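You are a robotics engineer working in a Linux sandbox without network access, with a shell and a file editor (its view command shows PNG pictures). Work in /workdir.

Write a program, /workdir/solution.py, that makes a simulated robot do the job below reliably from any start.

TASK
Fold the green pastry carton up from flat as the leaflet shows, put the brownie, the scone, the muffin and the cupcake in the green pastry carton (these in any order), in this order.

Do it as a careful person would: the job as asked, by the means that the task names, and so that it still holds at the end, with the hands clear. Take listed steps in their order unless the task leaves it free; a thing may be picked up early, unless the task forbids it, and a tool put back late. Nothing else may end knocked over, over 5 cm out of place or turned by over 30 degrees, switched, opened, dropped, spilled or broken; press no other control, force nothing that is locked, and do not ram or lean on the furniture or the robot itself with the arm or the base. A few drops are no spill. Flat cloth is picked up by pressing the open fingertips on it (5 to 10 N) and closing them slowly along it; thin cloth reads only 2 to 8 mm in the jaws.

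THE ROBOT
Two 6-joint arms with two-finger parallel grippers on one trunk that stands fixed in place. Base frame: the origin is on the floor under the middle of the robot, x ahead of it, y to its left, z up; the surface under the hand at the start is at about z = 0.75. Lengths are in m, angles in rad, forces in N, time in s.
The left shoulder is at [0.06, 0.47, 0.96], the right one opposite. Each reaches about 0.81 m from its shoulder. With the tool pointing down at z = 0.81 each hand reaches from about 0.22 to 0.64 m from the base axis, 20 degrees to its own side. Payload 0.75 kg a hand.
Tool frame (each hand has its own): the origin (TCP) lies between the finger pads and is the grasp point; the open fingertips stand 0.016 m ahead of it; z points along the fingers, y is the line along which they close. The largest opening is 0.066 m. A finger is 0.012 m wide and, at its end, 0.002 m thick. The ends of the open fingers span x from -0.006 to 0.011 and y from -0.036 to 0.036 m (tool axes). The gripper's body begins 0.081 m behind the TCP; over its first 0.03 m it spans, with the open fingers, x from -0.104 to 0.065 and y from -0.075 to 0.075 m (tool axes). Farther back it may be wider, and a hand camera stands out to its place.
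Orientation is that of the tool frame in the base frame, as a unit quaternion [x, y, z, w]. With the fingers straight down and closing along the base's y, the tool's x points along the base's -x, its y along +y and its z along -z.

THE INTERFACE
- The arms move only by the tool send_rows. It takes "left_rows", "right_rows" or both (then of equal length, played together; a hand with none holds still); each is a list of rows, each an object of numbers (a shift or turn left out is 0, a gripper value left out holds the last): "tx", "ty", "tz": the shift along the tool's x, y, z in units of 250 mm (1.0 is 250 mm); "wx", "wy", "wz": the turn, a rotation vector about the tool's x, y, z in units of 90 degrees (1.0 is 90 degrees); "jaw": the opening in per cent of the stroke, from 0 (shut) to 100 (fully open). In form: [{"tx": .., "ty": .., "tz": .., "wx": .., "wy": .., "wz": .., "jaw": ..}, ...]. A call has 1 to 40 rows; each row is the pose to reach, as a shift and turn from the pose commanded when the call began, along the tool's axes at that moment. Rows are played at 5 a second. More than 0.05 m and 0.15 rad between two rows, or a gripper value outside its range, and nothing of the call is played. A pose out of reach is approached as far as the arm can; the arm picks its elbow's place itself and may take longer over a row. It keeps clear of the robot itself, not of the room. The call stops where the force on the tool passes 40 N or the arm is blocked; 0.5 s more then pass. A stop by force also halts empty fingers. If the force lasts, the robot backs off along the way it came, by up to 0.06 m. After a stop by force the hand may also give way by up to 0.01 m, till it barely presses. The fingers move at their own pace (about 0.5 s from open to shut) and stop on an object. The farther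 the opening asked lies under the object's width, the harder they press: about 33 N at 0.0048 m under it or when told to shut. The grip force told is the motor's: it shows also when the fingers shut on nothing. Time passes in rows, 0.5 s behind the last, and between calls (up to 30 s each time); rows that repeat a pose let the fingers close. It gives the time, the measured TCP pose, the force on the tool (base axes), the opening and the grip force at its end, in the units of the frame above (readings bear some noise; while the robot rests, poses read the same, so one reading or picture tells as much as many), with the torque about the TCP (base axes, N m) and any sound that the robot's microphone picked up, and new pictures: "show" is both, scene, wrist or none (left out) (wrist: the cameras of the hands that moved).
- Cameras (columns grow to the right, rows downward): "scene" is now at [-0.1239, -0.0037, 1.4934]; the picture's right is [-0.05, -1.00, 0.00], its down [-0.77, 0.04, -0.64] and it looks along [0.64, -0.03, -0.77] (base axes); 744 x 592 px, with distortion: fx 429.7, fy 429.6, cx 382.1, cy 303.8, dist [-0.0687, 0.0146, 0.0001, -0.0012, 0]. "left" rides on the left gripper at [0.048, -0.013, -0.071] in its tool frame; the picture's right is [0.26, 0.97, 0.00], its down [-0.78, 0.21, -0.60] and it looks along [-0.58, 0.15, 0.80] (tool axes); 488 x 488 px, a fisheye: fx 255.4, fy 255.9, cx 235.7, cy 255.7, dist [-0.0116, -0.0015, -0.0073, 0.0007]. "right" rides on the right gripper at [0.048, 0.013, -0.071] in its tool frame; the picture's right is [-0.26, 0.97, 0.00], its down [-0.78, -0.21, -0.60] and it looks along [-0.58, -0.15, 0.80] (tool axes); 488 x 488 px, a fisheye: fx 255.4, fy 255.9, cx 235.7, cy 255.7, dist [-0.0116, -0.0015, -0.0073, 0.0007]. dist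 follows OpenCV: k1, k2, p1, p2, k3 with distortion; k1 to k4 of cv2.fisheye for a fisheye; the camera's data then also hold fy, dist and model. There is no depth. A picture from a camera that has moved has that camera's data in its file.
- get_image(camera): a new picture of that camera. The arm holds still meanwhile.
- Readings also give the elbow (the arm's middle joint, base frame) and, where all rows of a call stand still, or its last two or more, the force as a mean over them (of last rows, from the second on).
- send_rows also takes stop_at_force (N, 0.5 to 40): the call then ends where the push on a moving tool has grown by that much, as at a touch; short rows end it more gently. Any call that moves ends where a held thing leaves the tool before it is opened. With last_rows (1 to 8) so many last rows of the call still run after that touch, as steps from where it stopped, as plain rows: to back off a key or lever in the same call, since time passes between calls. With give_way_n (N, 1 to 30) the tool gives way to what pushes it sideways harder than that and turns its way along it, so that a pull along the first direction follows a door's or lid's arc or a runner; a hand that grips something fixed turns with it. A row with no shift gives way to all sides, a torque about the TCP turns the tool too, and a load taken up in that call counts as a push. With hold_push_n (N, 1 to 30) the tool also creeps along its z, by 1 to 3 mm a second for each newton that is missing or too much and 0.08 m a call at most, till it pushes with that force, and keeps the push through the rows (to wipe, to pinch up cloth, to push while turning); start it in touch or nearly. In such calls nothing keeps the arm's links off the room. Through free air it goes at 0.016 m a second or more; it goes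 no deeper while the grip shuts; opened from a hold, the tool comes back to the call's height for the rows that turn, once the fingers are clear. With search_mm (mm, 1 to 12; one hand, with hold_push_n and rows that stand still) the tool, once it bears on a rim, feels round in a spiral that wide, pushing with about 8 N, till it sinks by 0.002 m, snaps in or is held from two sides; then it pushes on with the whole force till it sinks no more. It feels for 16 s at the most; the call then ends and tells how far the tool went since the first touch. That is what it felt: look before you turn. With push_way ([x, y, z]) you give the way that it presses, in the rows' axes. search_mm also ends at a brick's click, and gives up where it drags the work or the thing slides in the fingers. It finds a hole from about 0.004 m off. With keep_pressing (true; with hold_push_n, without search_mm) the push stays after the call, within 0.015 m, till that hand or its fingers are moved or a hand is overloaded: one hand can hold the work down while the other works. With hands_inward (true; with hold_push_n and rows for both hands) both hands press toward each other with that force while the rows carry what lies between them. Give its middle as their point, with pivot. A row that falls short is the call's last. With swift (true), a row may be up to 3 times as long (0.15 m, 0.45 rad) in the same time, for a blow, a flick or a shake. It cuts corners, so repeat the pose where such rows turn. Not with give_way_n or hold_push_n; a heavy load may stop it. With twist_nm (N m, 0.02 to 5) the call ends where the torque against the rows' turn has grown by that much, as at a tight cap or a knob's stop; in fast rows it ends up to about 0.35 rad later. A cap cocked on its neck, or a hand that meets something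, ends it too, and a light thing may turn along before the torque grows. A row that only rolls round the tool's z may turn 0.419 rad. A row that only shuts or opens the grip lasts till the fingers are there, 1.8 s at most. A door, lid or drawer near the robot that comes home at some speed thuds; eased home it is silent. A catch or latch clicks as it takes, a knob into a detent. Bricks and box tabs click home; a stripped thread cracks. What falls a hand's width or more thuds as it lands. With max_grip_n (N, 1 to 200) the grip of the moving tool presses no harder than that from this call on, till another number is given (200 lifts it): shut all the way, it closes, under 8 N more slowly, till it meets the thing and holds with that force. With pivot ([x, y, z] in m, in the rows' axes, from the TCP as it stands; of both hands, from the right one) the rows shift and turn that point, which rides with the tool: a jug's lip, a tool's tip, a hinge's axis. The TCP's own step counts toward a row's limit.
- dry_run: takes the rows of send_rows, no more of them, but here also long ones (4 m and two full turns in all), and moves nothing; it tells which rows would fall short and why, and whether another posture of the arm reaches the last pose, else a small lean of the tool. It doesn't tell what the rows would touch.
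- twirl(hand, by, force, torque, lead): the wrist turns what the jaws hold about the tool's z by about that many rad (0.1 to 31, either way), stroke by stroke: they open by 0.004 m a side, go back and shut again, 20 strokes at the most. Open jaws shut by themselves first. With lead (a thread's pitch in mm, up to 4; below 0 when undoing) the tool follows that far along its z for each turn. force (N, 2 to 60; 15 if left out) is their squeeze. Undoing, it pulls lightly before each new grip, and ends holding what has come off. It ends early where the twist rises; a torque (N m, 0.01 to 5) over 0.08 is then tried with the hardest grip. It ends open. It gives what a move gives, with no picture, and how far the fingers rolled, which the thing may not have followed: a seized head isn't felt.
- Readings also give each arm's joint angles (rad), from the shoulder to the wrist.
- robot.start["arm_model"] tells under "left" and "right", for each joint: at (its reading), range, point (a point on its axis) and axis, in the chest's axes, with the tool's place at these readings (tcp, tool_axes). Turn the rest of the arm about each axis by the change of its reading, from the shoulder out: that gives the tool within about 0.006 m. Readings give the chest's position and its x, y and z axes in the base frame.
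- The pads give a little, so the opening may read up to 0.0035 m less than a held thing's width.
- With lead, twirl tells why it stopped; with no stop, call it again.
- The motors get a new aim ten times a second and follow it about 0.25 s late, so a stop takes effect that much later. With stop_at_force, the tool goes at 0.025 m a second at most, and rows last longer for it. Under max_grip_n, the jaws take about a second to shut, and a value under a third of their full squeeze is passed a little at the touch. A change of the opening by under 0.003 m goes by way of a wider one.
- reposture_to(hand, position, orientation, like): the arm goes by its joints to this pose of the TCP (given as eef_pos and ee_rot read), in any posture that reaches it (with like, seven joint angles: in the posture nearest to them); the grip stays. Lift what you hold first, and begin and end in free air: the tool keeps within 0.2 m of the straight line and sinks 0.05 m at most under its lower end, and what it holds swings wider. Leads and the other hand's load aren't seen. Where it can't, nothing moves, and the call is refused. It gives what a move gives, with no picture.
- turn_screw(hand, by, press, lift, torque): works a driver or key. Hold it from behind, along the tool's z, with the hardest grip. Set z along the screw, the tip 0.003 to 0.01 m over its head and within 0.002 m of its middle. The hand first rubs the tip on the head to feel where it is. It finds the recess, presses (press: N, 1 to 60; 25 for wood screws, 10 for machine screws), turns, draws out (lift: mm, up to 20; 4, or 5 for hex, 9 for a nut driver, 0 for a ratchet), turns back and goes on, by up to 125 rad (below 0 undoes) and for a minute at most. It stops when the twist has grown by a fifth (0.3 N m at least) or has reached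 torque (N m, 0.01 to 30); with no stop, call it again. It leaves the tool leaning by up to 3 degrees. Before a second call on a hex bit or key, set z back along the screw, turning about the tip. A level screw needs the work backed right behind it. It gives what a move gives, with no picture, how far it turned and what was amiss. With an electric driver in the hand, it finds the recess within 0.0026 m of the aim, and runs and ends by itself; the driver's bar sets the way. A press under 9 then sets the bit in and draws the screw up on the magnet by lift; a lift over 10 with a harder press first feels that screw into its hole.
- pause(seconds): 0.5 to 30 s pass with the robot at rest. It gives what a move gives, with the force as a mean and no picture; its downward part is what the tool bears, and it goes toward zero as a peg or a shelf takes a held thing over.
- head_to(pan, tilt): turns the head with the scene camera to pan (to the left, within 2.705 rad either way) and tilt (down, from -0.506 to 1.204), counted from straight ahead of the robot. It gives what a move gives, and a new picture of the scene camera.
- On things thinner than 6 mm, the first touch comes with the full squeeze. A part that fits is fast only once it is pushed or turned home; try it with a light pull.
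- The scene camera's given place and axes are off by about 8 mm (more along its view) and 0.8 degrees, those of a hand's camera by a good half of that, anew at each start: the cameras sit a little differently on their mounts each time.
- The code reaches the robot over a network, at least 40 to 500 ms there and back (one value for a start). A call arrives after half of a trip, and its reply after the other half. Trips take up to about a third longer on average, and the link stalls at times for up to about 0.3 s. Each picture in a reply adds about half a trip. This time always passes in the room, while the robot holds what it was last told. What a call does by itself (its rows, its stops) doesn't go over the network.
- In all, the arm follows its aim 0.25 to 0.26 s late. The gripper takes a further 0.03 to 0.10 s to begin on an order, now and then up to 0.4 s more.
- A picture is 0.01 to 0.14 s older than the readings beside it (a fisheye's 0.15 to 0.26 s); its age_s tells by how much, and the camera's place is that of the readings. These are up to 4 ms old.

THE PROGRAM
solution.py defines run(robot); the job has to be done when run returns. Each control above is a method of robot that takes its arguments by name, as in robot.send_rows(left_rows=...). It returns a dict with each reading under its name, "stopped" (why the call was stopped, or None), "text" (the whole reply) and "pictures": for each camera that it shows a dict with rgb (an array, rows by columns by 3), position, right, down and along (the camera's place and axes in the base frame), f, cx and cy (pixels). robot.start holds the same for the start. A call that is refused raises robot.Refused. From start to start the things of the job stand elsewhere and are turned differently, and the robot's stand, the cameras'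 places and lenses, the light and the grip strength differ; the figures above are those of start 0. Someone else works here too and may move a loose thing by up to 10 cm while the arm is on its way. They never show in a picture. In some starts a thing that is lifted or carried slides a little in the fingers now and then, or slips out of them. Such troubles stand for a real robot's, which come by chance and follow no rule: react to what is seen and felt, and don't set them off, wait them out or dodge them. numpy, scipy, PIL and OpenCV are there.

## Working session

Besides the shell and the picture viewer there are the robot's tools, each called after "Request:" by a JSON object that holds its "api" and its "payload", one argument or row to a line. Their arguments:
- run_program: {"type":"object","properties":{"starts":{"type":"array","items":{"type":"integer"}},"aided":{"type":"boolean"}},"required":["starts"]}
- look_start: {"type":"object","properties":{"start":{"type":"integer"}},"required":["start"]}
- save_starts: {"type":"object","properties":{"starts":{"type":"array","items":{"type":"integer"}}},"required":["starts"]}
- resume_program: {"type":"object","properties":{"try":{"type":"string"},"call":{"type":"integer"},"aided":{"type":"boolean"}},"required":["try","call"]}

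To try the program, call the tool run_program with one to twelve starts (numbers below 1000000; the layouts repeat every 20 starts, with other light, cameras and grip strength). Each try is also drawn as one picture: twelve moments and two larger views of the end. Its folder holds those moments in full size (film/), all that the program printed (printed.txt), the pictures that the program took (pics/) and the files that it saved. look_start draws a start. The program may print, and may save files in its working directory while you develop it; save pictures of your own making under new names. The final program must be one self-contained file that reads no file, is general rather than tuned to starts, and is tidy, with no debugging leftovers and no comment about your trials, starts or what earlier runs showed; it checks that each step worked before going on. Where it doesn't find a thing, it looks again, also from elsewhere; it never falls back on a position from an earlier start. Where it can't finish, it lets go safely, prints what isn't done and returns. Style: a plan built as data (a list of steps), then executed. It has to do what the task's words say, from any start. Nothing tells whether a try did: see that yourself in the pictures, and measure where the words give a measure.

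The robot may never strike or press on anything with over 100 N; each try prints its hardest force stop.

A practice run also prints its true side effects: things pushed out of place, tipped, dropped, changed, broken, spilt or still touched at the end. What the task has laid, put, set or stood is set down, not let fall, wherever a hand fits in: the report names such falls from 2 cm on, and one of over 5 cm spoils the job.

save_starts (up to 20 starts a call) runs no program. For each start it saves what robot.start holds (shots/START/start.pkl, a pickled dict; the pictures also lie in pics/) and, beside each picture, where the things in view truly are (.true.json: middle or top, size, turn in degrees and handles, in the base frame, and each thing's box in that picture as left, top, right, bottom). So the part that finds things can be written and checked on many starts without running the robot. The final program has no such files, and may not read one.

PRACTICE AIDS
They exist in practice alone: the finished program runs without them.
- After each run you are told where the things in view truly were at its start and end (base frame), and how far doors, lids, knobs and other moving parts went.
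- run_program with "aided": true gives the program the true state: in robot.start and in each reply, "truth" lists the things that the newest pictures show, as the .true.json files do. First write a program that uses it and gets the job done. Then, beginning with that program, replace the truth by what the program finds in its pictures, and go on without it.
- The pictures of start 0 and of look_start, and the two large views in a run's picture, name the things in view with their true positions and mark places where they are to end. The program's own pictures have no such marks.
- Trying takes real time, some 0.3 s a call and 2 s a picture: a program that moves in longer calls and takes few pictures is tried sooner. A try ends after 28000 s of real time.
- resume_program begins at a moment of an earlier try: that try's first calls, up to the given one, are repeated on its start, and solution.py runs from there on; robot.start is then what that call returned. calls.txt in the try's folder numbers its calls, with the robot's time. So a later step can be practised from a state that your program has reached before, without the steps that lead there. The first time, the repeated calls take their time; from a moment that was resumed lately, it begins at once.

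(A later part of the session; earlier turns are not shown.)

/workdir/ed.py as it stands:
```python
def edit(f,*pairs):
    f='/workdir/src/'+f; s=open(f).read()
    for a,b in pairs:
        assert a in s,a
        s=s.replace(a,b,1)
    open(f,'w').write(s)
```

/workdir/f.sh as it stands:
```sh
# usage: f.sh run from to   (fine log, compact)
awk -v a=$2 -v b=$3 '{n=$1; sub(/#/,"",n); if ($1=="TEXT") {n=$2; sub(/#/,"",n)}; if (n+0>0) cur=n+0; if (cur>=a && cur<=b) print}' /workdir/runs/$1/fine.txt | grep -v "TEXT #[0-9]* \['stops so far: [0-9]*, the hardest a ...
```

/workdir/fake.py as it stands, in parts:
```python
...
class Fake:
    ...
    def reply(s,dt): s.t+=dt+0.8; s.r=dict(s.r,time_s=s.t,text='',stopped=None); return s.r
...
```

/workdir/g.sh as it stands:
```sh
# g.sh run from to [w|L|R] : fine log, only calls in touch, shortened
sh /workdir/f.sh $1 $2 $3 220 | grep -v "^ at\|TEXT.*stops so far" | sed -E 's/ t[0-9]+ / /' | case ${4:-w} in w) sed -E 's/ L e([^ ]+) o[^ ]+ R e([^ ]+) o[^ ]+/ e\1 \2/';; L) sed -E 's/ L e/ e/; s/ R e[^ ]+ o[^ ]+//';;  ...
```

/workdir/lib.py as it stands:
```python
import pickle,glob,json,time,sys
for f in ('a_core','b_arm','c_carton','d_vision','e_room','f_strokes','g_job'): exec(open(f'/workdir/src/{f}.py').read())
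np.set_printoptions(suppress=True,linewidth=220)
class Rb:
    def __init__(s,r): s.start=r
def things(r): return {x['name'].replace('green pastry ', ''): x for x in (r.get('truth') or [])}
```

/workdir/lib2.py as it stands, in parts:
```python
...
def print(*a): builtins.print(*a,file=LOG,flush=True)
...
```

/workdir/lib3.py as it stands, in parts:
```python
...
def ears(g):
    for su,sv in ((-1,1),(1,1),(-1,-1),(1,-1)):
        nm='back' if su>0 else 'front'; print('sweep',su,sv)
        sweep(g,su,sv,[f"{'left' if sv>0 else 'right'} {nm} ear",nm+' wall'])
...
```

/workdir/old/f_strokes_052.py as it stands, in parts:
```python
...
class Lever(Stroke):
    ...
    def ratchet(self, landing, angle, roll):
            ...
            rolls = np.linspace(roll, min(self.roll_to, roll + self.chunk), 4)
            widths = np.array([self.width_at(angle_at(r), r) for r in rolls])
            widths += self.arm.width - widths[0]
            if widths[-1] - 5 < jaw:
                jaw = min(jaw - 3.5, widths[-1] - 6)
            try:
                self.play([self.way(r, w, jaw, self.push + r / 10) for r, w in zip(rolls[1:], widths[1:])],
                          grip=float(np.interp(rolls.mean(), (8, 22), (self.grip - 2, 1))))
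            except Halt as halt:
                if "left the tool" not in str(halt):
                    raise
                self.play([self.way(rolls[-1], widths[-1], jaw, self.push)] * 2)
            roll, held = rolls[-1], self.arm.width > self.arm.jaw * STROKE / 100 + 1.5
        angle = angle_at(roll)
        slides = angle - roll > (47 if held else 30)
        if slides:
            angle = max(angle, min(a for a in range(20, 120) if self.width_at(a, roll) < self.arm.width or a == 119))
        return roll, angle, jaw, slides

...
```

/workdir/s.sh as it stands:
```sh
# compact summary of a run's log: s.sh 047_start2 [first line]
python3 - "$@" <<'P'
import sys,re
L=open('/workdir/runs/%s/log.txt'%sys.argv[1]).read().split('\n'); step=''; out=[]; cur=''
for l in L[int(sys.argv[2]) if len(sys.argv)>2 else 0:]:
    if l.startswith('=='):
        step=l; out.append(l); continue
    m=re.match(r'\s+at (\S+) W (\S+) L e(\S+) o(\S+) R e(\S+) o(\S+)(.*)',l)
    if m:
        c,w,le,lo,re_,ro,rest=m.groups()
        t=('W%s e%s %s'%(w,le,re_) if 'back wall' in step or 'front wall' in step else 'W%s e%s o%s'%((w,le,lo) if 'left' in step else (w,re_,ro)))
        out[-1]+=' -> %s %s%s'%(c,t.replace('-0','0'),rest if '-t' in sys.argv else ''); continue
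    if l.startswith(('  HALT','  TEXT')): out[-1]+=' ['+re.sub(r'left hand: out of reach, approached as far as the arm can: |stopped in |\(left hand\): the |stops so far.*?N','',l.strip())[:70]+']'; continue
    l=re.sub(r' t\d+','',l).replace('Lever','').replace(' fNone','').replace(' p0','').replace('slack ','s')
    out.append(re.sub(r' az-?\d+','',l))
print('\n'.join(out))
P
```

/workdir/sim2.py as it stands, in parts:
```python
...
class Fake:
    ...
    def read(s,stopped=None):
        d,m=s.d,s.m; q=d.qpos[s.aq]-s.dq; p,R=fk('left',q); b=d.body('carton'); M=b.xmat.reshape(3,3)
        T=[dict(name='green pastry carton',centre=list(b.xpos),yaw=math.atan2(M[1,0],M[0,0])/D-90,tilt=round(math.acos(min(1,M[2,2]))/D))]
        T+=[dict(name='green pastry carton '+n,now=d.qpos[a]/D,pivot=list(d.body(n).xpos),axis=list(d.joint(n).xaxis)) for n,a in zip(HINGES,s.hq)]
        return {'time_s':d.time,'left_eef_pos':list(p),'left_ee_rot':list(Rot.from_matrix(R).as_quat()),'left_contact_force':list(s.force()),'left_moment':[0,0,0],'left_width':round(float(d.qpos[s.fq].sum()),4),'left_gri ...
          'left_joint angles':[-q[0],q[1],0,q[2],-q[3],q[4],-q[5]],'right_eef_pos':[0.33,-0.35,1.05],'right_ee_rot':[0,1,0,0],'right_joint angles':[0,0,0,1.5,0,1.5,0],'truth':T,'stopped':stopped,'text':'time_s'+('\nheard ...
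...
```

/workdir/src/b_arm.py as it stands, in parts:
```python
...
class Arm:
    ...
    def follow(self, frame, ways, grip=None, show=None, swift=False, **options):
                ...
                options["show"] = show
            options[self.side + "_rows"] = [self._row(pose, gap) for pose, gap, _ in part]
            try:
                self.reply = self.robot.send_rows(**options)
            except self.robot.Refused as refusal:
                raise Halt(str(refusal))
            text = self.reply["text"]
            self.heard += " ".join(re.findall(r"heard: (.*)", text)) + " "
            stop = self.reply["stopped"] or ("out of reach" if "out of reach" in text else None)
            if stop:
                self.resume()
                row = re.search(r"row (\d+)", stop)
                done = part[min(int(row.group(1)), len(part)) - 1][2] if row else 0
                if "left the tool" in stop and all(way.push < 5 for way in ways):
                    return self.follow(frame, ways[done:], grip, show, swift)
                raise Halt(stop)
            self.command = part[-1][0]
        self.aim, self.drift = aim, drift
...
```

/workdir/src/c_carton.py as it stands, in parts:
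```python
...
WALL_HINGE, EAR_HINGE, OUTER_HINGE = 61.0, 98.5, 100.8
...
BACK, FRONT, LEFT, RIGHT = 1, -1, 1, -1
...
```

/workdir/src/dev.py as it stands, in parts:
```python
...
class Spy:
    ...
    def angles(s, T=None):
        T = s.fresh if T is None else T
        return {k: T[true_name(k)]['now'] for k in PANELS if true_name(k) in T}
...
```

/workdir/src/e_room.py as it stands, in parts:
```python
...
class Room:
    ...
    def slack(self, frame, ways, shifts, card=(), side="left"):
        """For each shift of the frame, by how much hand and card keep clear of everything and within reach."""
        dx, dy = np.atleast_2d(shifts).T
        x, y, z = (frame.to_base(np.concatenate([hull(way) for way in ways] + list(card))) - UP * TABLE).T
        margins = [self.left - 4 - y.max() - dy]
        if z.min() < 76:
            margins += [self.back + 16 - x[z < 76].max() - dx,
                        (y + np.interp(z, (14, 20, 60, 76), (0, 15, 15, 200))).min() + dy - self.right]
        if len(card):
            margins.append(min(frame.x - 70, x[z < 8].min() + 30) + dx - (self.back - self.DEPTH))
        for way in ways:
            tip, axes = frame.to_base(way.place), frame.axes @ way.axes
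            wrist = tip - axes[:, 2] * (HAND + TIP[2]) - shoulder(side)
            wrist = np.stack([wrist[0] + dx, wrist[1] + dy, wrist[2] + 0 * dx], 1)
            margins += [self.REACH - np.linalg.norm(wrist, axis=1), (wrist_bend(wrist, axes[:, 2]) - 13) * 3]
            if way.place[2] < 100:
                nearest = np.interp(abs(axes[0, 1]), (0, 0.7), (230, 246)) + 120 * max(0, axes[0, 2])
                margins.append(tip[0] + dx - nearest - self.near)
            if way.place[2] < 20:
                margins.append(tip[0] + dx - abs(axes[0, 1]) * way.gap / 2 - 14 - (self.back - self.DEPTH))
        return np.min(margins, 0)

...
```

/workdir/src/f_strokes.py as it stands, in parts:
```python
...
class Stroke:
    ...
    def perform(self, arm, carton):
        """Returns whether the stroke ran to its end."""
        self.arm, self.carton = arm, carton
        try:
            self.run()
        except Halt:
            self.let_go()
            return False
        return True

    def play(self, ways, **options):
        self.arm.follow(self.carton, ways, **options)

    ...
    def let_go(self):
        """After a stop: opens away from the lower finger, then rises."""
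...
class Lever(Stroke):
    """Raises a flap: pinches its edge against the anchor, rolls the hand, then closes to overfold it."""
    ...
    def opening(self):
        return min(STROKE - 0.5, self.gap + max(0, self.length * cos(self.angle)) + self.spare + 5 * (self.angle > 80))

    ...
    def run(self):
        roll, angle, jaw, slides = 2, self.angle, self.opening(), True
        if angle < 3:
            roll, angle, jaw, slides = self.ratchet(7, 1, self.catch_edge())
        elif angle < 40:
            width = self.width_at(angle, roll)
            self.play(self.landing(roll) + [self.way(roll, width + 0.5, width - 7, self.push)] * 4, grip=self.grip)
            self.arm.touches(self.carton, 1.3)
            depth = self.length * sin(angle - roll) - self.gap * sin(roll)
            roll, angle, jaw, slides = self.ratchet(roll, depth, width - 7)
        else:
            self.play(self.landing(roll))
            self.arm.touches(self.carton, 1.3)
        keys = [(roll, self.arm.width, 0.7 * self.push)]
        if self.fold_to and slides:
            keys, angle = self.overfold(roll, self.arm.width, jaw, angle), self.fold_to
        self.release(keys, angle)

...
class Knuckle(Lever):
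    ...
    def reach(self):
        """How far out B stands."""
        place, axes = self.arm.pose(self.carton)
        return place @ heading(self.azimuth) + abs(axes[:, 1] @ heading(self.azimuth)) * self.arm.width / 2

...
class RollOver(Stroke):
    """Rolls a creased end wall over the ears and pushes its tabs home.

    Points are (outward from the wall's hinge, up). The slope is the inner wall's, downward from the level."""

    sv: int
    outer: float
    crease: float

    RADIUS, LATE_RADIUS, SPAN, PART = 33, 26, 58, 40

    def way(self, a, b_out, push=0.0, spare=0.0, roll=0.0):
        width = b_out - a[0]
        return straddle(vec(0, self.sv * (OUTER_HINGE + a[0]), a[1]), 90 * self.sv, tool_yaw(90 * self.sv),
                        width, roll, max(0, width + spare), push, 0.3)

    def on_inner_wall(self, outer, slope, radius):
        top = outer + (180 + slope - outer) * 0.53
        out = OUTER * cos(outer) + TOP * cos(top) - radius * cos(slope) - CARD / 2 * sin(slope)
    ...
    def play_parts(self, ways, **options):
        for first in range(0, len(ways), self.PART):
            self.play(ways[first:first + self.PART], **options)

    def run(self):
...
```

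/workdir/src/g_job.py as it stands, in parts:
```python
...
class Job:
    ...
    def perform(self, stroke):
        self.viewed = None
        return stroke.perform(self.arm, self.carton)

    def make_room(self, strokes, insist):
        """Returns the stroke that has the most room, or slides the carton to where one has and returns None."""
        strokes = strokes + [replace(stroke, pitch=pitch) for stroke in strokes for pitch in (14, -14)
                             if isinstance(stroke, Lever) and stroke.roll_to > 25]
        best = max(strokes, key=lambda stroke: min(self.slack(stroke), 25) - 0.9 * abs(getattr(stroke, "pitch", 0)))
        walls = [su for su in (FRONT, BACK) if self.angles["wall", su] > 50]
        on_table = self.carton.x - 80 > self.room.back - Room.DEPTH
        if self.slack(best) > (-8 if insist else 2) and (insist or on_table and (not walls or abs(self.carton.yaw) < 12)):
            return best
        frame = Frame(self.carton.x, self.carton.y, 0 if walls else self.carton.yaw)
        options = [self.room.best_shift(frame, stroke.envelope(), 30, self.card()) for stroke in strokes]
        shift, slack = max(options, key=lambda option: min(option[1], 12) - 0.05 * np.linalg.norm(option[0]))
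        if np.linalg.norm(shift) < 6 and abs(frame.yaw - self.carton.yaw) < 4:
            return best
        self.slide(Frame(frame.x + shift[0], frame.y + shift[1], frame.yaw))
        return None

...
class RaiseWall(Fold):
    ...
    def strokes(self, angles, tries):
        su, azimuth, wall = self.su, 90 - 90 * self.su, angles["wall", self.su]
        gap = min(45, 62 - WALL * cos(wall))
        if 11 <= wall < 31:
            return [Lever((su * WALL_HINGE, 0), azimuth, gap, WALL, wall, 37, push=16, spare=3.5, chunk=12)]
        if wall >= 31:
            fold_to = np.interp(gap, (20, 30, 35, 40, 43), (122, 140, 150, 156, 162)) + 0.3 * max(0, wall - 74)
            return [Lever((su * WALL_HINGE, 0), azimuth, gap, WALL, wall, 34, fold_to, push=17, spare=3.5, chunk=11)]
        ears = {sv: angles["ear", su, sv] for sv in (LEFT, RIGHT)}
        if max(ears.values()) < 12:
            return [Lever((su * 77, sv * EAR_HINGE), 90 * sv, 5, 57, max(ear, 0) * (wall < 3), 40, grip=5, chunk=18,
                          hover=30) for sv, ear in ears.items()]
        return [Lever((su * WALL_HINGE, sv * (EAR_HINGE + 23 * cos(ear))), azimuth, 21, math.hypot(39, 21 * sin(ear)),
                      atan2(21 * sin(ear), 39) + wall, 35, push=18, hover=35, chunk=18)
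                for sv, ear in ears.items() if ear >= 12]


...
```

View /workdir/runs/059_start0/film.png

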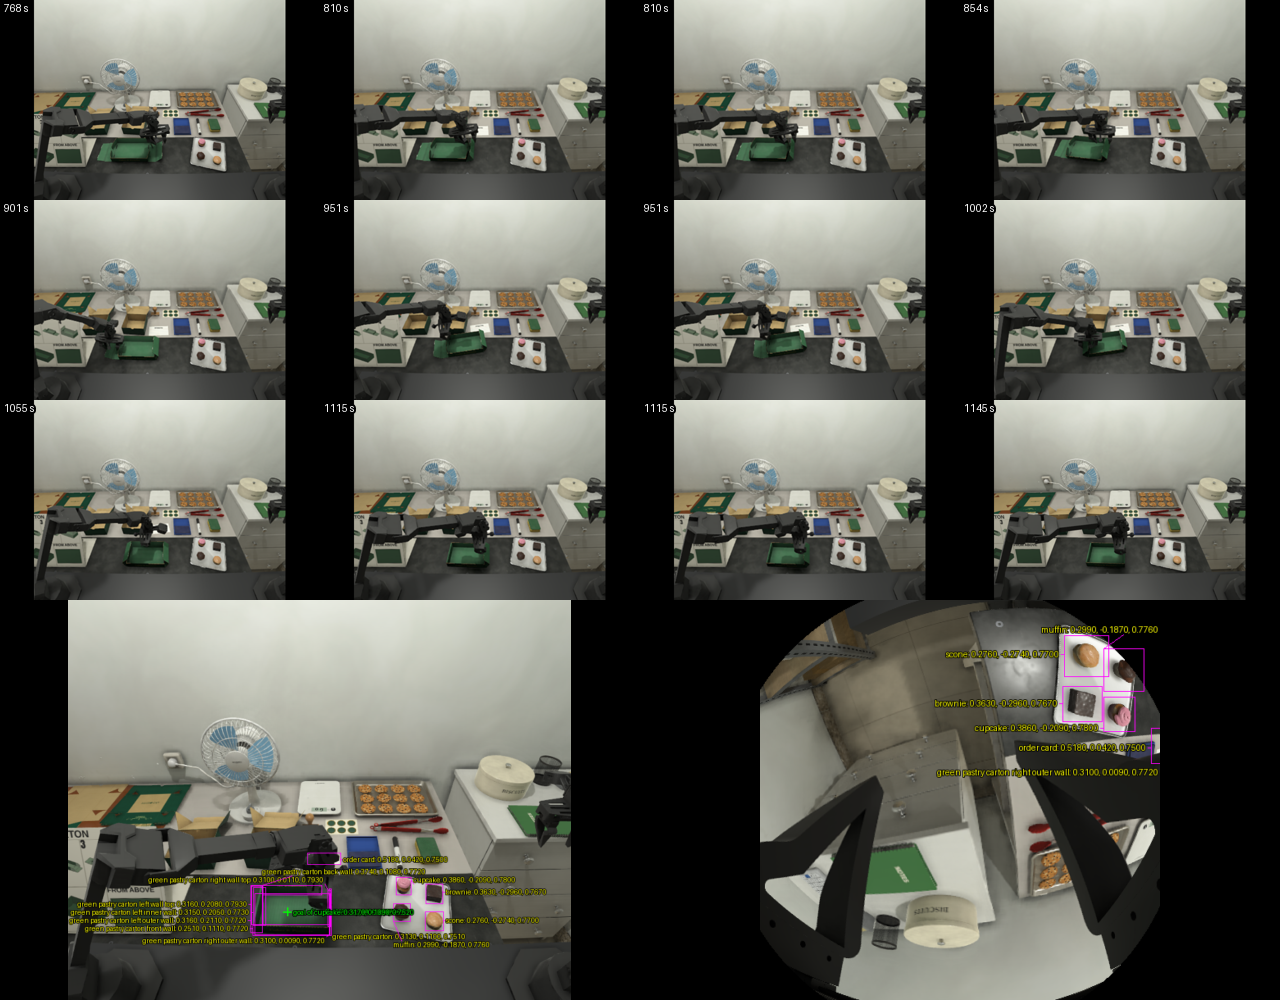

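```bash
cd /workdir; sh g.sh 059_start0 346 364 L | head -30;  sh g.sh 059_start0 418 438 L; sh g.sh 059_start0 444 461 R
```

```text
 #346 n6 [-16.1 85.4 113.9] [49.7 85.5 113.9] w65.8 g0 F2,-1,-3 W 70/86 e74/75 o0/-0/0 c2,-2,-1
 #346 Lever(0,148 az90 gap21 a0 r36 fNone p0) slack 35
 #347 n6 [-1 125.3 90.2] [-1.1 191.1 88.1] w65.8 g0 F8,-5,-3 W 70/86 e74/75 o0/-0/0 c0,0,0
 #348 n4 [-0.6 126 46.4] [-0.8 191.8 44.4] w65.8 g0 F1,-1,3 W 70/86 e74/75 o0/-0/0 c0,0,0
 #349 n20 [-0.3 130.2 1.2] [0.2 182.8 7.9] w53.0 g0 F-4,3,20 W 72/86 e76/78 o-0/1/1 c1,1,-1
 #350 n15 [0 127.7 1] [0.3 184.2 7.9] w56.9 g8 F-4,3,18 W 71/86 e76/78 o-0/6/6 c3,-2,0
 #351 n3 [-1.3 125.3 2.3] [-2.4 174.5 21.9] w53.0 g4 F-9,10,27 W 75/87 e81/93 o-0/15/16 c14,-7,5
 TEXT #352 ['stopped in row 3 (left hand): the held thing left the tool; the commanded pose is now the measured one']
 #352 n3 [-2.3 123.9 2.9] [-3.7 163.4 23.5] w44.5 g0 F5,-4,-4 W 76/88 e77/95 o-0/1/9 c20,-15,6
 HALT stopped in row 3 (left hand): the held thing left the tool; 
 #353 n4 [-2.6 127 8.3] [-4.9 184.5 37.6] w64.6 g0 F6,-6,-6 W 76/86 e76/78 o-0/1/9 c20,-19,6
 #354 n2 [-2.5 126.4 25.8] [-5 184 54.9] w64.6 g0 F3,-3,-6 W 76/86 e76/78 o-0/1/9 c20,-19,6
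 #355 n3 [-0.9 126.3 92.6] [-3.6 183.8 121.8] w64.6 g0 F-0,-1,-4 W 76/86 e76/78 o-0/1/9 c20,-19,6
 #356 n10 [-20 89.2 113.6] [44.6 89.7 114.1] w64.6 g0 F7,-5,-2 W 76/86 e76/78 o-0/1/9 c20,-19,6
 #356 Lever(0,148 az90 gap21 a10 r36 fNone p0) slack 53
 #357 n7 [0.3 127.7 88.2] [0.4 192.3 90.1] w64.6 g0 F7,-4,-2 W 76/86 e76/78 o-0/1/9 c0,0,0
 #358 n4 [1.7 127.4 43.4] [1.6 191.9 45.5] w64.6 g0 F1,-0,3 W 76/86 e76/78 o-0/1/9 c0,0,0
 #359 n14 [1.3 129.1 1.3] [1.7 187.1 4] w58.1 g7 F-1,2,18 W 77/86 e80/78 o-0/1/10 c0,1,0
 #360 n3 [1.3 128.2 1.9] [0.3 181.7 18.9] w56.2 g5 F-2,7,20 W 79/86 e97/88 o-0/7/25 c3,-0,1
 #361 n3 [0.6 125.9 3] [-1.8 169.3 30] w51.1 g7 F-6,14,30 W 86/92 e114/102 o-0/2/53 c8,-3,3
 #362 n3 [-0.1 128.7 2.6] [-2.1 165.3 27.9] w44.5 g7 F-4,10,22 W 88/92 e108/101 o-0/1/47 c14,-10,6
 #363 n13 [2.1 125.8 81.2] [1.5 188.9 98.3] w65.4 g0 F-0,-0,-5 W 86/86 e76/78 o-0/1/24 c12,-15,5
 #364 n9 [-20.9 84.2 113.5] [44.5 84.3 113.8] w65.4 g0 F2,-1,-4 W 86/86 e76/78 o-0/1/24 c12,-15,5
 #364 Lever(0,148 az90 gap21 a25 r26 f80 p0) slack 59
 #418 n6 [-18.9 85 112.3] [47.1 85 112.6] w66.0 g0 F6,-7,-2 W 87/86 e86/86 o62/45/31 c-1,-1,-0
== stand the front wall upright #418 real 324
== roll the left end over and lock it #418 real 324
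 #418 RollOver slack 79
 #419 n7 [-0.9 96.1 88.5] [-0.7 154.1 88.2] w58.0 g0 F6,-5,-3 W 87/86 e86/86 o62/45/31 c0,0,0
 #420 n2 [0.7 96.5 75.7] [0.4 154.5 75.4] w58.0 g0 F1,-1,4 W 87/86 e86/86 o62/45/31 c0,0,0
 #421 n4 [-1 87.5 59.4] [-0.8 145.5 59.4] w58.0 g0 F-4,6,1 W 87/86 e87/86 o62/53/35 c-1,-1,-0
 #422 n4 [0.5 81.3 51.4] [0.8 139.3 51.4] w58.0 g0 F-4,5,1 W 87/86 e87/86 o65/61/39 c0,-2,0
 #423 n4 [0.9 78.2 41] [1.1 136.3 40.7] w58.1 g0 F-0,1,6 W 86/86 e87/87 o68/69/46 c0,-2,-0
 #424 n4 [1 73.2 37.3] [1.6 131.3 37] w58.1 g1 F-3,1,6 W 86/87 e88/96 o75/60/59 c0,-2,-0
 #425 n4 [1.4 74.8 26] [1.6 120 26] w45.2 g0 F-5,5,4 W 86/87 e89/89 o84/71/60 c1,3,-0
 #426 n4 [0.3 83.2 18.3] [0.4 102.4 18.4] w19.2 g0 F-3,5,3 W 86/87 e90/90 o90/93/59 c-0,1,-1
 #427 n3 [-0.5 86 17.2] [-0.4 99.7 17.3] w13.7 g2 F-2,2,4 W 86/87 e89/89 o89/93/71 c-0,-2,-1
 #428 n4 [0.4 86 16.8] [0.5 98.9 16.7] w12.9 g7 F2,-6,7 W 86/87 e89/89 o89/91/74 c-0,-2,-1
 #429 n2 [0.6 86.8 16.4] [0.7 99.7 16.4] w12.9 g7 F2,-6,5 W 86/87 e89/89 o89/91/74 c-0,-2,-1
 #430 n4 [0.7 86.1 16.1] [0.8 99.4 16] w13.3 g8 F-1,-3,15 W 86/87 e89/89 o89/91/74 c-0,-2,-1
 #431 n4 [1.2 85.7 12.7] [1.3 99.7 12.6] w14.0 g11 F-0,-2,21 W 86/87 e89/89 o89/91/74 c-0,-2,-1
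 #432 n1 [1.6 85.4 12] [1.6 99.4 11.9] w14.0 g11 F1,-3,20 W 86/87 e89/89 o89/91/74 c-0,-2,-1
 #433 n4 [1.6 92.7 10.8] [1.6 98.2 10.8] w5.5 g24 F0,-3,13 W 86/86 e90/90 o90/74/106 c0,-3,-1
 #434 n2 [1.9 91.8 11.1] [2 97.3 11.3] w5.5 g25 F-5,5,22 W 86/87 e90/90 o91/77/104 c0,-3,-1
 #435 n2 [1.9 92.8 10.1] [1.8 98.7 10.7] w5.9 g26 F-3,5,20 W 86/87 e90/90 o91/81/99 c0,-3,-1
 #436 n2 [2.3 91.9 10] [2.3 98.3 11] w6.5 g28 F-3,6,20 W 86/87 e90/90 o91/86/94 c0,-3,-1
 #437 n12 [-0.2 57.8 85.3] [-0.2 113.4 85.4] w55.6 g0 F-0,-0,-4 W 86/86 e90/90 o89/86/94 c-0,-3,-1
 #438 n9 [-17.9 83.8 112.7] [47.8 84.5 112.5] w65.7 g0 F-1,1,-4 W 86/86 e90/90 o89/86/94 c-0,-3,-1
 #438 Press slack 68
 #444 n14 [20.8 -83 112] [-44.9 -83.3 111.7] w65.7 g0 F-5,10,0 W 86/86 e86/87 o59/42/32 c-0,0,0
 #444 RollOver slack 42
 #445 n7 [-0.1 -157 87.1] [-0.3 -99.3 87.5] w57.7 g0 F-7,14,-0 W 86/86 e86/87 o59/42/32 c0,0,0
 #446 n2 [0.4 -157.9 73.7] [0.2 -100.2 73.8] w57.7 g0 F1,-2,2 W 86/86 e86/87 o59/42/32 c0,0,0
 #447 n4 [0.4 -148.8 53.8] [0.6 -91.1 54.4] w57.7 g0 F7,-14,-3 W 86/86 e86/87 o61/55/41 c1,0,-0
 #448 n4 [0.3 -138.8 46] [0.3 -81.1 46.6] w57.7 g0 F8,-14,-3 W 86/86 e87/87 o69/61/45 c0,0,-0
 #449 n4 [0.5 -137 39.4] [0.5 -79.3 39.7] w57.7 g0 F-3,5,1 W 86/86 e87/88 o71/65/50 c0,0,-0
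 #450 n4 [1.2 -136.1 38.2] [1.2 -78.5 38] w57.6 g0 F4,-10,5 W 86/86 e88/88 o72/52/67 c0,-0,-0
 #451 n4 [0.5 -132.5 34.6] [0.3 -74.7 34.2] w57.8 g0 F2,-6,4 W 88/88 e99/99 o80/46/74 c0,-0,-0
 #452 n4 [1.3 -104.4 18.8] [1.4 -80.6 18.8] w23.8 g0 F5,-7,-1 W 89/90 e90/90 o91/82/62 c2,-2,-0
 #453 n4 [1.2 -102 17] [1.2 -85.4 17] w16.6 g1 F-1,2,2 W 89/90 e90/90 o88/84/75 c2,1,-0
 #454 n4 [1.9 -100.9 16.5] [1.9 -88.9 16.5] w12.0 g4 F-5,10,5 W 89/90 e90/90 o89/86/82 c2,1,-0
 #455 n2 [2.3 -101.5 17.1] [2.3 -89.5 17] w12.0 g5 F-5,11,5 W 89/90 e90/90 o89/86/82 c2,1,-0
 #456 n4 [2 -101.1 16.5] [1.9 -90.2 16.6] w10.9 g10 F-4,8,16 W 89/90 e90/90 o89/83/86 c2,1,-0
 #457 n4 [2.5 -101.6 13.3] [2.4 -89.9 13.4] w11.7 g13 F-2,4,22 W 89/90 e90/90 o89/83/86 c2,1,-0
 #458 n1 [2.4 -101.4 12.8] [2.3 -89.7 12.9] w11.7 g12 F-3,7,21 W 89/90 e90/90 o89/83/86 c2,1,-0
 TEXT #459 ['heard: click, click']
 #459 n4 [1.7 -98.7 9.4] [1.7 -93.4 9.5] w5.3 g33 F4,-4,12 W 89/89 e90/90 o90/88/93 c2,3,-0
 #460 n11 [1.5 -114.6 86.3] [1.3 -58.4 86.4] w56.2 g0 F0,-0,-5 W 89/89 e90/90 o89/88/91 c2,3,-0
 #461 n9 [18.8 -83.3 108.5] [-47.2 -83.3 109] w66.0 g0 F4,-6,-2 W 89/89 e90/90 o89/88/91 c2,3,-0
end #461 real 456
```

```bash
cd /workdir; grep -h "out of reach" runs/047_start2/printed.txt runs/047_start2/fine.txt | cut -c1-300 | head -5; sh g.sh 047_start2 79 86 | cut -c1-200; for s in 8 10; do sh s.sh 047_start$s | cut -c1-150 | head -42; done
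```

```text
  TEXT #57 ["left hand out of reach, approached as far as the arm can: row 4 (row 4: the arm would meet the robot's body; short by 0.003 m and 0.0 rad)"]
  HALT out of reach
  TEXT #71 ["left hand out of reach, approached as far as the arm can: row 3 (row 3: the arm would meet the robot's body; short by 0.005 m and 0.017 rad)"]
  HALT out of reach
  TEXT #84 ["left hand out of reach, approached as far as the arm can: row 3 (row 3: the arm would meet the robot's body; short by 0.004 m and 0.017 rad)"]
 #79 n15 [39.8 21.8 113.2] [39.7 -44.2 112.9] w66.0 g0 F-1,0,-5 W 45/0 e-0/? 28/0 c-2,-2,-0
 #79 Lever(61,0 az0 gap32 a45 r34 f144 p0) slack 5
 #80 n7 [29.2 1.7 85.1] [95.1 1.4 88.8] w66.0 g0 F2,-4,2 W 45/0 e-0/? 28/? c0,0,0
 #81 n4 [29.8 1.3 48.8] [95.7 1.5 52.2] w66.0 g0 F1,-2,3 W 45/0 e-0/? 28/? c0,0,0
 #82 n10 [29.7 0.5 1.3] [95.6 0.7 4.9] w66.0 g0 F-4,2,24 W 45/0 e-0/? 28/? c0,0,-0
 #83 n5 [30.8 -0.4 2.2] [84.4 2.1 21.5] w57.0 g0 F4,-2,15 W 67/0 e-0/? 28/? c1,0,-0
 TEXT #84 ["left hand out of reach, approached as far as the arm can: row 3 (row 3: the arm would meet the robot's body; short by 0.004 m and 0.017 ra
 #84 n5 [30.7 -0.3 2.4] [78.6 3.8 31.7] w56.3 g0 F6,0,16 W 76/0 e-0/? 28/? c1,0,-0
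 HALT out of reach
 #85 n4 [34.8 -5.8 10.5] [90.6 -0.4 45.4] w66.0 g0 F1,-3,-5 W 45/0 e-0/? 28/? c-5,-3,-1
 #86 n2 [34 -5.9 27.1] [89.9 -0.3 61.8] w66.0 g0 F-0,0,-6 W 45/0 e-0/? 28/? c-5,-3,-1
== find the flat carton #0 t0 real 0
  cal [ 0.  -0.9  0.9 -2.5 -0.5  1.6] [1.6 1.6 0.5] carton 436.2 217.7 3.6 true 440.0 224.8 4.6 room 538 420 -20 -6
== raise the back wall #13 t32 real 46 -> 436,218,4 W0/0 e0/? 0/?
 #14 Drag(424,190,4 ) s88 -> 433,198,3 W0/0 e0/? 0/0
 #18 (77,98 gap5 a0 r40) s12 -> 439,193,6 W0/0 e17/? 0/0
 #25 Drag(411,193,6 ) s83 -> 414,193,6 W0/0 e17/? 0/0
 #29 (61,121 gap21 a9 r35) s14 -> 412,194,6 W9/0 e18/? 0/0
 #36 (61,120 gap21 a19 r35) s15 -> 411,194,6 W20/0 e18/? 0/0
 #43 (61,0 gap22 a20 r34 f126) s6 -> 393,192,6 W22/0 e18/? 0/?
 #51 (61,0 gap23 a22 r34 f127) s25 -> 370,189,8 W26/0 e18/? 0/0
 #59 (61,0 gap24 a26 r34 f129) s48 [HALT row 1 force on the tool passed i] -> 358,185,10 W32/0 e18/? 0/0
 #70 (61,0 gap26 a32 r34 f133) s58 -> 353,183,10 W60/0 e14/? -1/1
 #79 (61,0 gap41 a60 r34 f158) s59 [HALT row 5 force on the tool passed i] -> 344,181,12 W64/0 e8/? -1/1
 #89 Carry(372,197,0 1) s99 -> 360,196,-1 W64/0 e8/? -1/1
 #94 (61,0 gap44 a64 r34 f162) s38 -> 355,196,-0 W79/0 e-2/? -2/1
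 #103 (61,0 gap45 a79 r34 f164) s38 -> 349,196,-1 W83/0 e-2/? -5/0
 #111 (61,0 gap45 a83 r34 f165) s37 -> 339,195,-1 W86/0 e-3/? -8/0
== raise the front wall #119 t288 real 424 -> 339,195,-1 W86/0 e-3/0 -8/0
 #120 Carry(383,191,0 1) s111 -> 383,191,-1 W86/0 e-3/0 -8/0
 #125 (-77,98 gap5 a0 r40) s22 -> 387,195,2 W86/0 e-3/19 -8/0
 #132 Carry(399,183,0 1) s71 -> 400,183,-1 W86/0 e-3/19 -8/0
 #137 (-61,120 gap21 a10 r35) s16 -> 400,183,-1 W86/17 e-3/20 -8/0
 #144 (-61,0 gap22 a17 r34 f125) s13 -> 401,182,-1 W86/29 e-3/20 -8/0
 #152 (-61,0 gap25 a29 r34 f131) s17 -> 408,182,-1 W84/63 e-3/9 -8/-1
 #162 (-61,0 gap43 a63 r34 f162) s42 -> 416,183,-1 W84/79 e-3/-7 -8/-12
 #171 (-61,0 gap45 a79 r34 f164) s38 -> 423,183,1 W84/84 e-3/-8 -8/-13
== fold in the left back ear #179 t433 real 661 -> 423,183,1 W84/84 e-3/-8 o0/0/1
 #180 EarSweep s15 -> 426,180,1 W68/84 e79/-8 o0/0/1
== fold in the left front ear #186 t453 real 699
 #186 EarSweep s44 -> 418,164,-6 W70/78 e78/74 o1/0/1
== fold in the right back ear #192 t472 real 730 -> 418,164,-5 W70/78 e-7/-13 o1/1/0
 #193 EarSweep s28 -> 420,168,-5 W68/78 e75/-13 o1/1/0
== fold in the right front ear #199 t493 real 774
 #199 EarSweep s31 [HALT row 12 held thing left the tool;] -> 420,176,-13 W69/80 e75/74 o0/1/0
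== crease the right inner wall #207 t512 real 809
 #207 Carry(420,204,0 -1) s99 -> 421,200,-1 W69/85 e75/74 o0/1/0
 #212 (0,-148 gap21 a1 r36) s21 [HALT row 20 held thing left the tool;] -> 422,199,-1 W71/85 e75/74 o0/1/1
 #219 (0,-148 gap21 a3 r36) s20 -> 423,203,-1 W72/85 e75/74 o0/0/0
 #224 (0,-148 gap21 a0 r36) s24 -> 425,207,-1 W74/85 e75/74 o0/1/1
 #229 (0,-148 gap21 a2 r36) s28 -> 430,214,-4 W84/85 e75/74 o0/1/17
 #236 (0,-148 gap21 a18 r28 f152) s35 -> 434,219,-5 W86/85 e75/74 o0/2/21
 #243 (0,-148 gap22 a23 r28 f152) s42 [HALT row 1 held thing left the tool;] -> 443,241,-9 W86/85 e75/74 o0/1/24
== find the flat carton #0 t0 real 0
  cal [ 0.   0.3 -0.9 -2.8  1.7 -1.3] [0.6 0.5 3.5] carton 416.2 195.5 -24.3 true 421.0 205.4 -23.4 room 538 433 -83 -6
== raise the back wall #13 t30 real 46 -> 416,195,-24 W0/0 e0/? 0/0
 #14 (77,-98 gap5 a0 r40) s26 -> 418,197,-25 W0/0 e0/? 7/0
 #21 (77,-98 gap5 a7 r40) s27 -> 429,200,-30 W0/0 e0/? 16/0
 #29 (61,-121 gap21 a9 r35 p14) s36 -> 428,202,-30 W1/0 e0/? 13/0
 #35 (61,-121 gap21 a8 r35 p14) s37 -> 426,204,-30 W1/0 e0/? 13/0
 #41 (61,-121 gap21 a8 r35 p14) s40 -> 425,204,-30 W1/0 e0/? 13/0
 #48 (61,-121 gap21 a8 r35 p14) s41 -> 425,205,-30 W1/0 e0/? 13/0
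 #54 (61,-121 gap21 a8 r35 p14) s42 -> 425,205,-30 W1/0 e0/? 13/0
 #61 (61,-121 gap21 a8 r35 p14) s42 -> 424,206,-30 W1/0 e0/? 13/0
 #67 (61,-121 gap21 a8 r35 p14) s43 -> 426,203,-30 W0/0 e0/? 13/0
 #73 (61,-121 gap21 a7 r35 p14) s39 -> 425,203,-30 W1/0 e0/? 13/0
 #79 (61,-121 gap21 a8 r35 p14) s40 -> 423,203,-30 W0/0 e0/? 13/0
 #85 (61,-121 gap21 a7 r35 p14) s42 -> 424,202,-30 W0/0 e0/? 13/0
 #91 (61,-121 gap21 a7 r35 p14) s40 -> 425,201,-30 W1/0 e0/? 13/0
 #97 (61,-121 gap21 a8 r35 p14) s39 -> 426,201,-30 W1/0 e0/? 13/0
FAILED Unfinished('the flap does not stay up')
end #104 real 346
```

```bash
cd /workdir; sh g.sh 047_start10 14 41 | cut -c1-130; sh g.sh 047_start8 18 43 | cut -c1-130
```

```text
 #14 n15 [37.1 3.3 113.8] [56.9 -59.7 113.9] w66.0 g0 F-5,3,1 W 0/0 e0/? 0/0 c0,0,0
 #14 Lever(77,-98 az-90 gap5 a0 r40 fNone p0) slack 26
 #15 n11 [76 -157.1 87.3] [76 -91.1 89.1] w66.0 g0 F-11,14,0 W 0/0 e?/? 0/0 c0,-0,-0
 #16 n5 [76.8 -159.8 28.6] [76.4 -93.8 30.4] w66.0 g0 F0,0,4 W 0/0 e?/? 0/0 c0,-0,-0
 #17 n18 [76.8 -156.3 9.4] [76.6 -94.6 1.4] w62.2 g6 F6,-7,17 W 0/-0 e?/? 10/-0 c-0,-1,0
 #18 n3 [73.6 -150.9 24.9] [77.4 -93.9 2.5] w61.4 g3 F4,-8,19 W 0/-0 e-0/? 26/-0 c2,1,-1
 #19 n3 [69.9 -138.4 31.1] [76.7 -93.7 1.7] w53.9 g0 F-1,-9,25 W 0/-0 e-0/? 7/-0 c2,2,-1
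 #20 n15 [74.9 -155.7 85.4] [75.2 -93.9 74.5] w62.7 g0 F1,1,-5 W 0/-0 e?/? 7/-0 c1,2,-1
 #21 n14 [36.7 4.5 111.3] [56.1 -55.1 111.2] w62.7 g0 F4,-3,-4 W 0/-0 e-0/? 7/-0 c1,2,-1
 #21 Lever(77,-98 az-90 gap5 a7 r40 fNone p0) slack 27
 #22 n11 [76.1 -157.8 90.3] [76.5 -95.2 86.9] w62.7 g0 F-11,13,-0 W 0/-0 e?/? 7/-0 c0,-0,-0
 #23 n5 [77.2 -158.9 33.6] [77 -96.3 30.1] w62.7 g0 F2,-2,3 W 0/-0 e?/? 7/-0 c0,-0,-0
 #24 n12 [76.2 -157.2 6.1] [75.6 -96.4 2] w60.9 g6 F4,-5,18 W 0/-0 e?/? 7/0 c0,-1,0
 #25 n3 [73.3 -153.6 20] [76.2 -96.4 1.6] w60.2 g5 F4,-9,19 W 0/-0 e0/? 22/0 c6,3,-3
 #26 n3 [69.1 -144.4 33.8] [76.1 -95.2 2.5] w58.8 g6 F-1,-8,25 W 0/-0 e0/? 38/0 c14,9,-7
 #27 n3 [69 -143.3 34.5] [76.1 -94.6 2.4] w58.8 g6 F-2,-9,26 W 0/-0 e0/? 39/0 c14,10,-8
 #28 n14 [76 -158.7 90.5] [76.3 -96.2 77.7] w63.8 g0 F2,-1,-4 W 0/-0 e?/? 16/0 c9,8,-5
 #29 n14 [35.8 4.5 111.9] [55.6 -56.1 111.3] w63.8 g0 F6,-6,-2 W 0/-0 e0/? 16/0 c9,8,-5
 #29 Lever(61,-121 az0 gap21 a9 r35 fNone p14) slack 36
 #30 n6 [40.4 -119.6 89.3] [104.1 -120 92.7] w63.8 g0 F-9,11,0 W 0/-0 e0/? 16/0 c-0,-0,0
 #31 n5 [40.9 -120.8 35.7] [104.6 -120.7 39.2] w63.8 g0 F1,-0,3 W 0/-0 e?/? 16/0 c-0,-0,0
 #32 n12 [41 -121.7 0.7] [99.4 -121.8 3.8] w58.5 g6 F-2,3,19 W 0/-0 e?/? 16/0 c-0,-0,0
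 #33 n3 [41.4 -121.7 2.2] [87.8 -117.5 19.2] w49.6 g0 F4,1,19 W 1/-0 e0/? 13/0 c-0,-0,0
 #34 n11 [38.2 -119.7 77.2] [102.6 -119.6 89.6] w65.6 g0 F-0,0,-5 W 1/-0 e0/? 13/0 c-2,0,0
 #35 n9 [35.2 5.3 108.5] [56.2 -56.9 108.6] w65.6 g0 F8,-7,-3 W 1/-0 e0/? 13/0 c-2,0,0
 #35 Lever(61,-121 az0 gap21 a8 r35 fNone p14) slack 37
 #36 n7 [39.3 -121.3 89.7] [104.8 -122.1 93.4] w65.6 g0 F-7,10,0 W 1/-0 e?/? 13/0 c0,0,-0
 #37 n5 [41.2 -122.7 36.5] [106.7 -122.8 40.4] w65.6 g0 F1,-3,3 W 1/-0 e?/? 13/0 c0,0,-0
 #38 n12 [39.3 -122.9 1.1] [98.5 -122.8 4.2] w59.3 g4 F4,-5,18 W 1/-0 e?/? 14/0 c0,0,-0
 #39 n3 [39.9 -123.8 2.6] [85.1 -120 18.5] w48.1 g0 F7,-5,16 W 1/-0 e0/? 13/0 c0,0,-0
 #40 n11 [39.2 -118.5 78.1] [103.5 -118.1 90.9] w65.6 g0 F1,-1,-5 W 1/-0 e0/? 13/0 c-3,1,-0
 #41 n9 [34.1 6.7 110.6] [54.7 -55.6 110.7] w65.6 g0 F9,-9,-1 W 1/-0 e0/? 13/0 c-3,1,0
 #41 Lever(61,-121 az0 gap21 a8 r35 fNone p14) slack 40
 #18 n15 [40.5 21.9 112.2] [40.5 -44.1 112] w66.0 g0 F-9,6,-0 W 0/0 e0/? 0/0 c10,7,-0
 #18 Lever(77,98 az90 gap5 a0 r40 fNone p0) slack 12
 #19 n13 [76.6 93.2 87.1] [76.6 159.1 85.5] w66.0 g0 F12,-4,-2 W 0/0 e0/0 ?/? c0,0,0
 #20 n5 [77 92.4 31.2] [76.6 158.4 29.3] w66.0 g0 F-0,-0,3 W 0/0 e0/0 ?/? c0,0,0
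 #21 n18 [78.1 93.8 5.2] [78.9 155.4 12.8] w62.1 g6 F-7,4,21 W 0/0 e10/0 0/? c-1,1,-0
 #22 n3 [78.2 93.8 2.1] [76 150.8 25.1] w61.5 g3 F-6,9,23 W 0/0 e27/0 0/? c4,-3,2
 #23 n3 [78.6 93.5 2.7] [75.3 143.3 36] w60.0 g3 F-6,13,31 W 0/0 e42/0 0/? c5,-5,3
 #24 n14 [75.6 93.7 79.4] [75.8 158.7 90.9] w66.0 g0 F-1,0,-6 W -0/0 e17/0 ?/? c5,-5,3
 #25 n15 [39.9 21.3 113.7] [39.9 -44.7 113.7] w66.0 g0 F-8,8,-0 W -0/0 e17/? 0/0 c5,-5,3
 #25 Drag(411,193,6 ) slack 83
 #26 n14 [3.4 -30.1 85.8] [3.8 29.9 85.9] w60.0 g0 F7,-3,-3 W -0/0 e17/0 0/0 c0,0,0
 #27 n7 [5.1 -31.4 11.9] [4.9 28.6 11.5] w60.0 g0 F3,-1,3 W -0/0 e17/0 0/0 c0,0,0
 #28 n17 [-32.3 -27.2 85.1] [-32.2 32.8 85.3] w60.0 g0 F-0,1,-6 W 0/0 e17/0 0/0 c-24,3,-1
 #29 n15 [40.3 20.5 113.1] [40.3 -45.5 113.1] w66.0 g0 F-8,6,1 W 0/0 e17/? 0/0 c4,0,-1
 #29 Lever(61,121 az0 gap21 a9 r35 fNone p0) slack 14
 #30 n6 [40.5 122.3 85.6] [106.4 121.7 89] w66.0 g0 F11,-4,-3 W 0/0 e17/0 0/? c0,-0,0
 #31 n5 [40.3 121 37] [106.2 121.5 41] w66.0 g0 F2,-1,4 W 0/0 e17/0 0/? c0,-0,0
 #32 n12 [40.4 120.8 1.1] [98.8 120.9 4] w58.5 g6 F2,-1,16 W 0/0 e17/0 0/? c0,-0,0
 #33 n3 [41.5 120.4 2.6] [93.4 122.6 22.1] w55.5 g6 F8,-0,14 W 15/0 e27/3 0/? c0,0,0
 #34 n3 [40.1 121.3 1.7] [78 124.4 26.8] w45.6 g0 F2,3,15 W 9/0 e18/0 0/? c0,-0,0
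 #35 n13 [39.4 119.6 78.5] [99.6 119.6 94] w62.1 g0 F-1,-0,-6 W 9/0 e18/0 0/? c-2,0,-0
 #36 n9 [37.4 17.9 112.2] [37.3 -48.1 112.4] w66.0 g0 F-11,7,-1 W 9/0 e18/? 0/-0 c-2,0,-0
 #36 Lever(61,120 az0 gap21 a19 r35 fNone p0) slack 15
 #37 n7 [41.3 121.3 85.8] [103.3 120.7 88.8] w62.1 g0 F11,-4,-2 W 9/0 e18/0 0/? c-0,0,-0
 #38 n5 [40.7 121.5 36.7] [102.7 122 40.2] w62.1 g0 F0,-0,4 W 9/0 e18/0 0/? c-0,0,-0
 #39 n12 [40.9 121.2 1.6] [98.4 121.4 4.6] w57.6 g8 F0,-1,17 W 9/0 e18/0 0/? c0,-0,0
 #40 n3 [40 121 1.8] [90 123.4 20.3] w53.4 g6 F4,1,14 W 30/0 e35/5 0/? c0,1,0
 #41 n3 [39.7 121.1 1.8] [80.2 124.6 28.9] w48.9 g4 F4,1,19 W 46/0 e40/4 0/? c0,1,0
 #42 n13 [38.7 119.6 79.6] [100 119.9 95.6] w63.3 g0 F-2,-0,-6 W 20/0 e18/1 0/? c-1,0,0
 #43 n9 [37.7 17.6 111.5] [37.6 -45.7 111.5] w63.3 g0 F-9,7,0 W 20/0 e18/? 0/-0 c-2,0,-0
 #43 Lever(61,0 az0 gap22 a20 r34 f126 p0) slack 6
```

```bash
cd /workdir; python3 - <<'P'
from ed import edit
edit('f_strokes.py',
("""        roll, angle, jaw, slides = 2, self.angle, self.opening(), True
""","""        roll, angle, jaw, slides = np.interp(self.angle, (9, 18), (-0.3, 2)), self.angle, self.opening(), True
"""),
("""    RADIUS, LATE_RADIUS, SPAN, PART = 33, 26, 58, 40
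""","""    RADIUS, LATE_RADIUS, SPAN = 33, 26, 58
"""),
("""        for first in range(0, len(ways), self.PART):
            self.play(ways[first:first + self.PART], **options)
""","""        \"\"\"Plays the ways in short calls, so that the soft arm keeps up with the jaws.\"\"\"
        for first in range(0, len(ways), 4):
            self.play(ways[first:first + 4], **options)
"""),
("""        except Halt:
            self.let_go()
            return False
        return True
""","""        except Halt as halt:
            self.let_go()
            return str(halt)
        return None
"""),
('"""Returns whether the stroke ran to its end."""','"""Returns why the stroke ended early, or None."""'))
edit('b_arm.py',
("""            stop = self.reply["stopped"] or ("out of reach" if "out of reach" in text else None)
""","""            stop = self.reply["stopped"] or "".join(re.findall(r"out of reach.*", text))
"""))
edit('e_room.py',
("""+ 120 * max(0, axes[0, 2])
""","""+ 120 * max(0, axes[0, 2])
                nearest += 80 * np.clip(axes[0, 0], 0, 0.4)
"""))
edit('g_job.py',
("""        self.viewed = None
        return stroke.perform(self.arm, self.carton)
""","""        \"\"\"Returns whether the stroke ran to its end.\"\"\"
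        self.viewed = None
        stop = stroke.perform(self.arm, self.carton)
        if stop and "robot's body" in stop:
            self.room.near += 8
        return not stop
"""),
("""if self.angles["wall", su] > 50]
        on_table""","""if self.angles["wall", su] > 44]
        on_table"""),
("""for su in (FRONT, BACK) if self.angles["wall", su] > 50]
        carries""","""for su in (FRONT, BACK) if self.angles["wall", su] > 44]
        carries"""),
("""        if max(ears.values()) < 12:
            return [Lever((su * 77, sv * EAR_HINGE), 90 * sv, 5, 57, max(ear, 0) * (wall < 3), 40, grip=5, chunk=18,
                          hover=30) for sv, ear in ears.items()]
""","""        highest = max(ears.values())
        if wall < 5 and highest < min(27, 11 + 3.5 * tries):
            return [Lever((su * 77, sv * EAR_HINGE), 90 * sv, 5, 57, max(ear, 0), 40, grip=5, chunk=18, hover=40)
                    for sv, ear in ears.items() if ear > highest - 5 or tries % 4 == 3]
"""),
("""push=18, hover=35, chunk=18)
                for sv, ear in ears.items() if ear >= 12]""","""push=18, grip=7, hover=45, chunk=14)
                for sv, ear in ears.items() if ear > highest - 3]"""))
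P
ls runs/*/look_*.pkl | cut -d/ -f2 | uniq -c; python3 - <<'P'
exec(open('/workdir/lib.py').read())
s=pickle.load(open('/workdir/runs/059_start0/look_0406.pkl','rb'))
print(s.keys()); print(s['picture'].keys(), s['side'], s['before']['carton'], s['carton'], s['stroke']); print(list(s['truth']))
print(s['truth']['carton left outer wall'])
P
```

```text
     28 046_start0
     15 046_start10
     13 046_start2
     18 046_start8
     55 047_start0
     15 047_start10
     21 047_start2
     53 047_start8
      5 049_start0
      1 051_start0
      1 052_start0
      6 053_start0
      1 054_start0
      1 055_start0
      7 056_start0
      2 057_start0
      3 058_start0
     16 059_start0
dict_keys(['calls', 'carton', 'angles', 'room', 'latched', 'arms', 'map', 'truth', 'known', 'stroke', 'picture', 'joints', 'side', 'before'])
dict_keys(['position', 'right', 'down', 'along', 'f', 'cx', 'cy', 'fy', 'dist', 'model', 'age_s', 'rgb']) (0, 1) (392.0690555548005, 121.66246347530924, 7.68257530964341) (392.37128831533227, 119.66943406196525, 7.748771789302078) Lever(0,101 az90 gap32 a54 r42 f118 p-14)
['carton', 'brownie', 'carton inside', 'scone', 'muffin', 'cupcake', 'carton left inner wall', 'carton left wall top', 'carton left back ear', 'carton left outer wall', 'carton left front ear', 'carton back wall', 'carton front wall', 'open cake box', 'carton right inner wall', 'carton right back ear']
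{'name': 'green pastry carton left outer wall', 'centre': [0.368, 0.221, 0.77], 'moves': 'turns', 'axis': [0.99, 0.12, 0.0], 'pivot': [0.369, 0.212, 0.751], 'now': 63.3, 'shut_open': [90.0, 0.0]}
```

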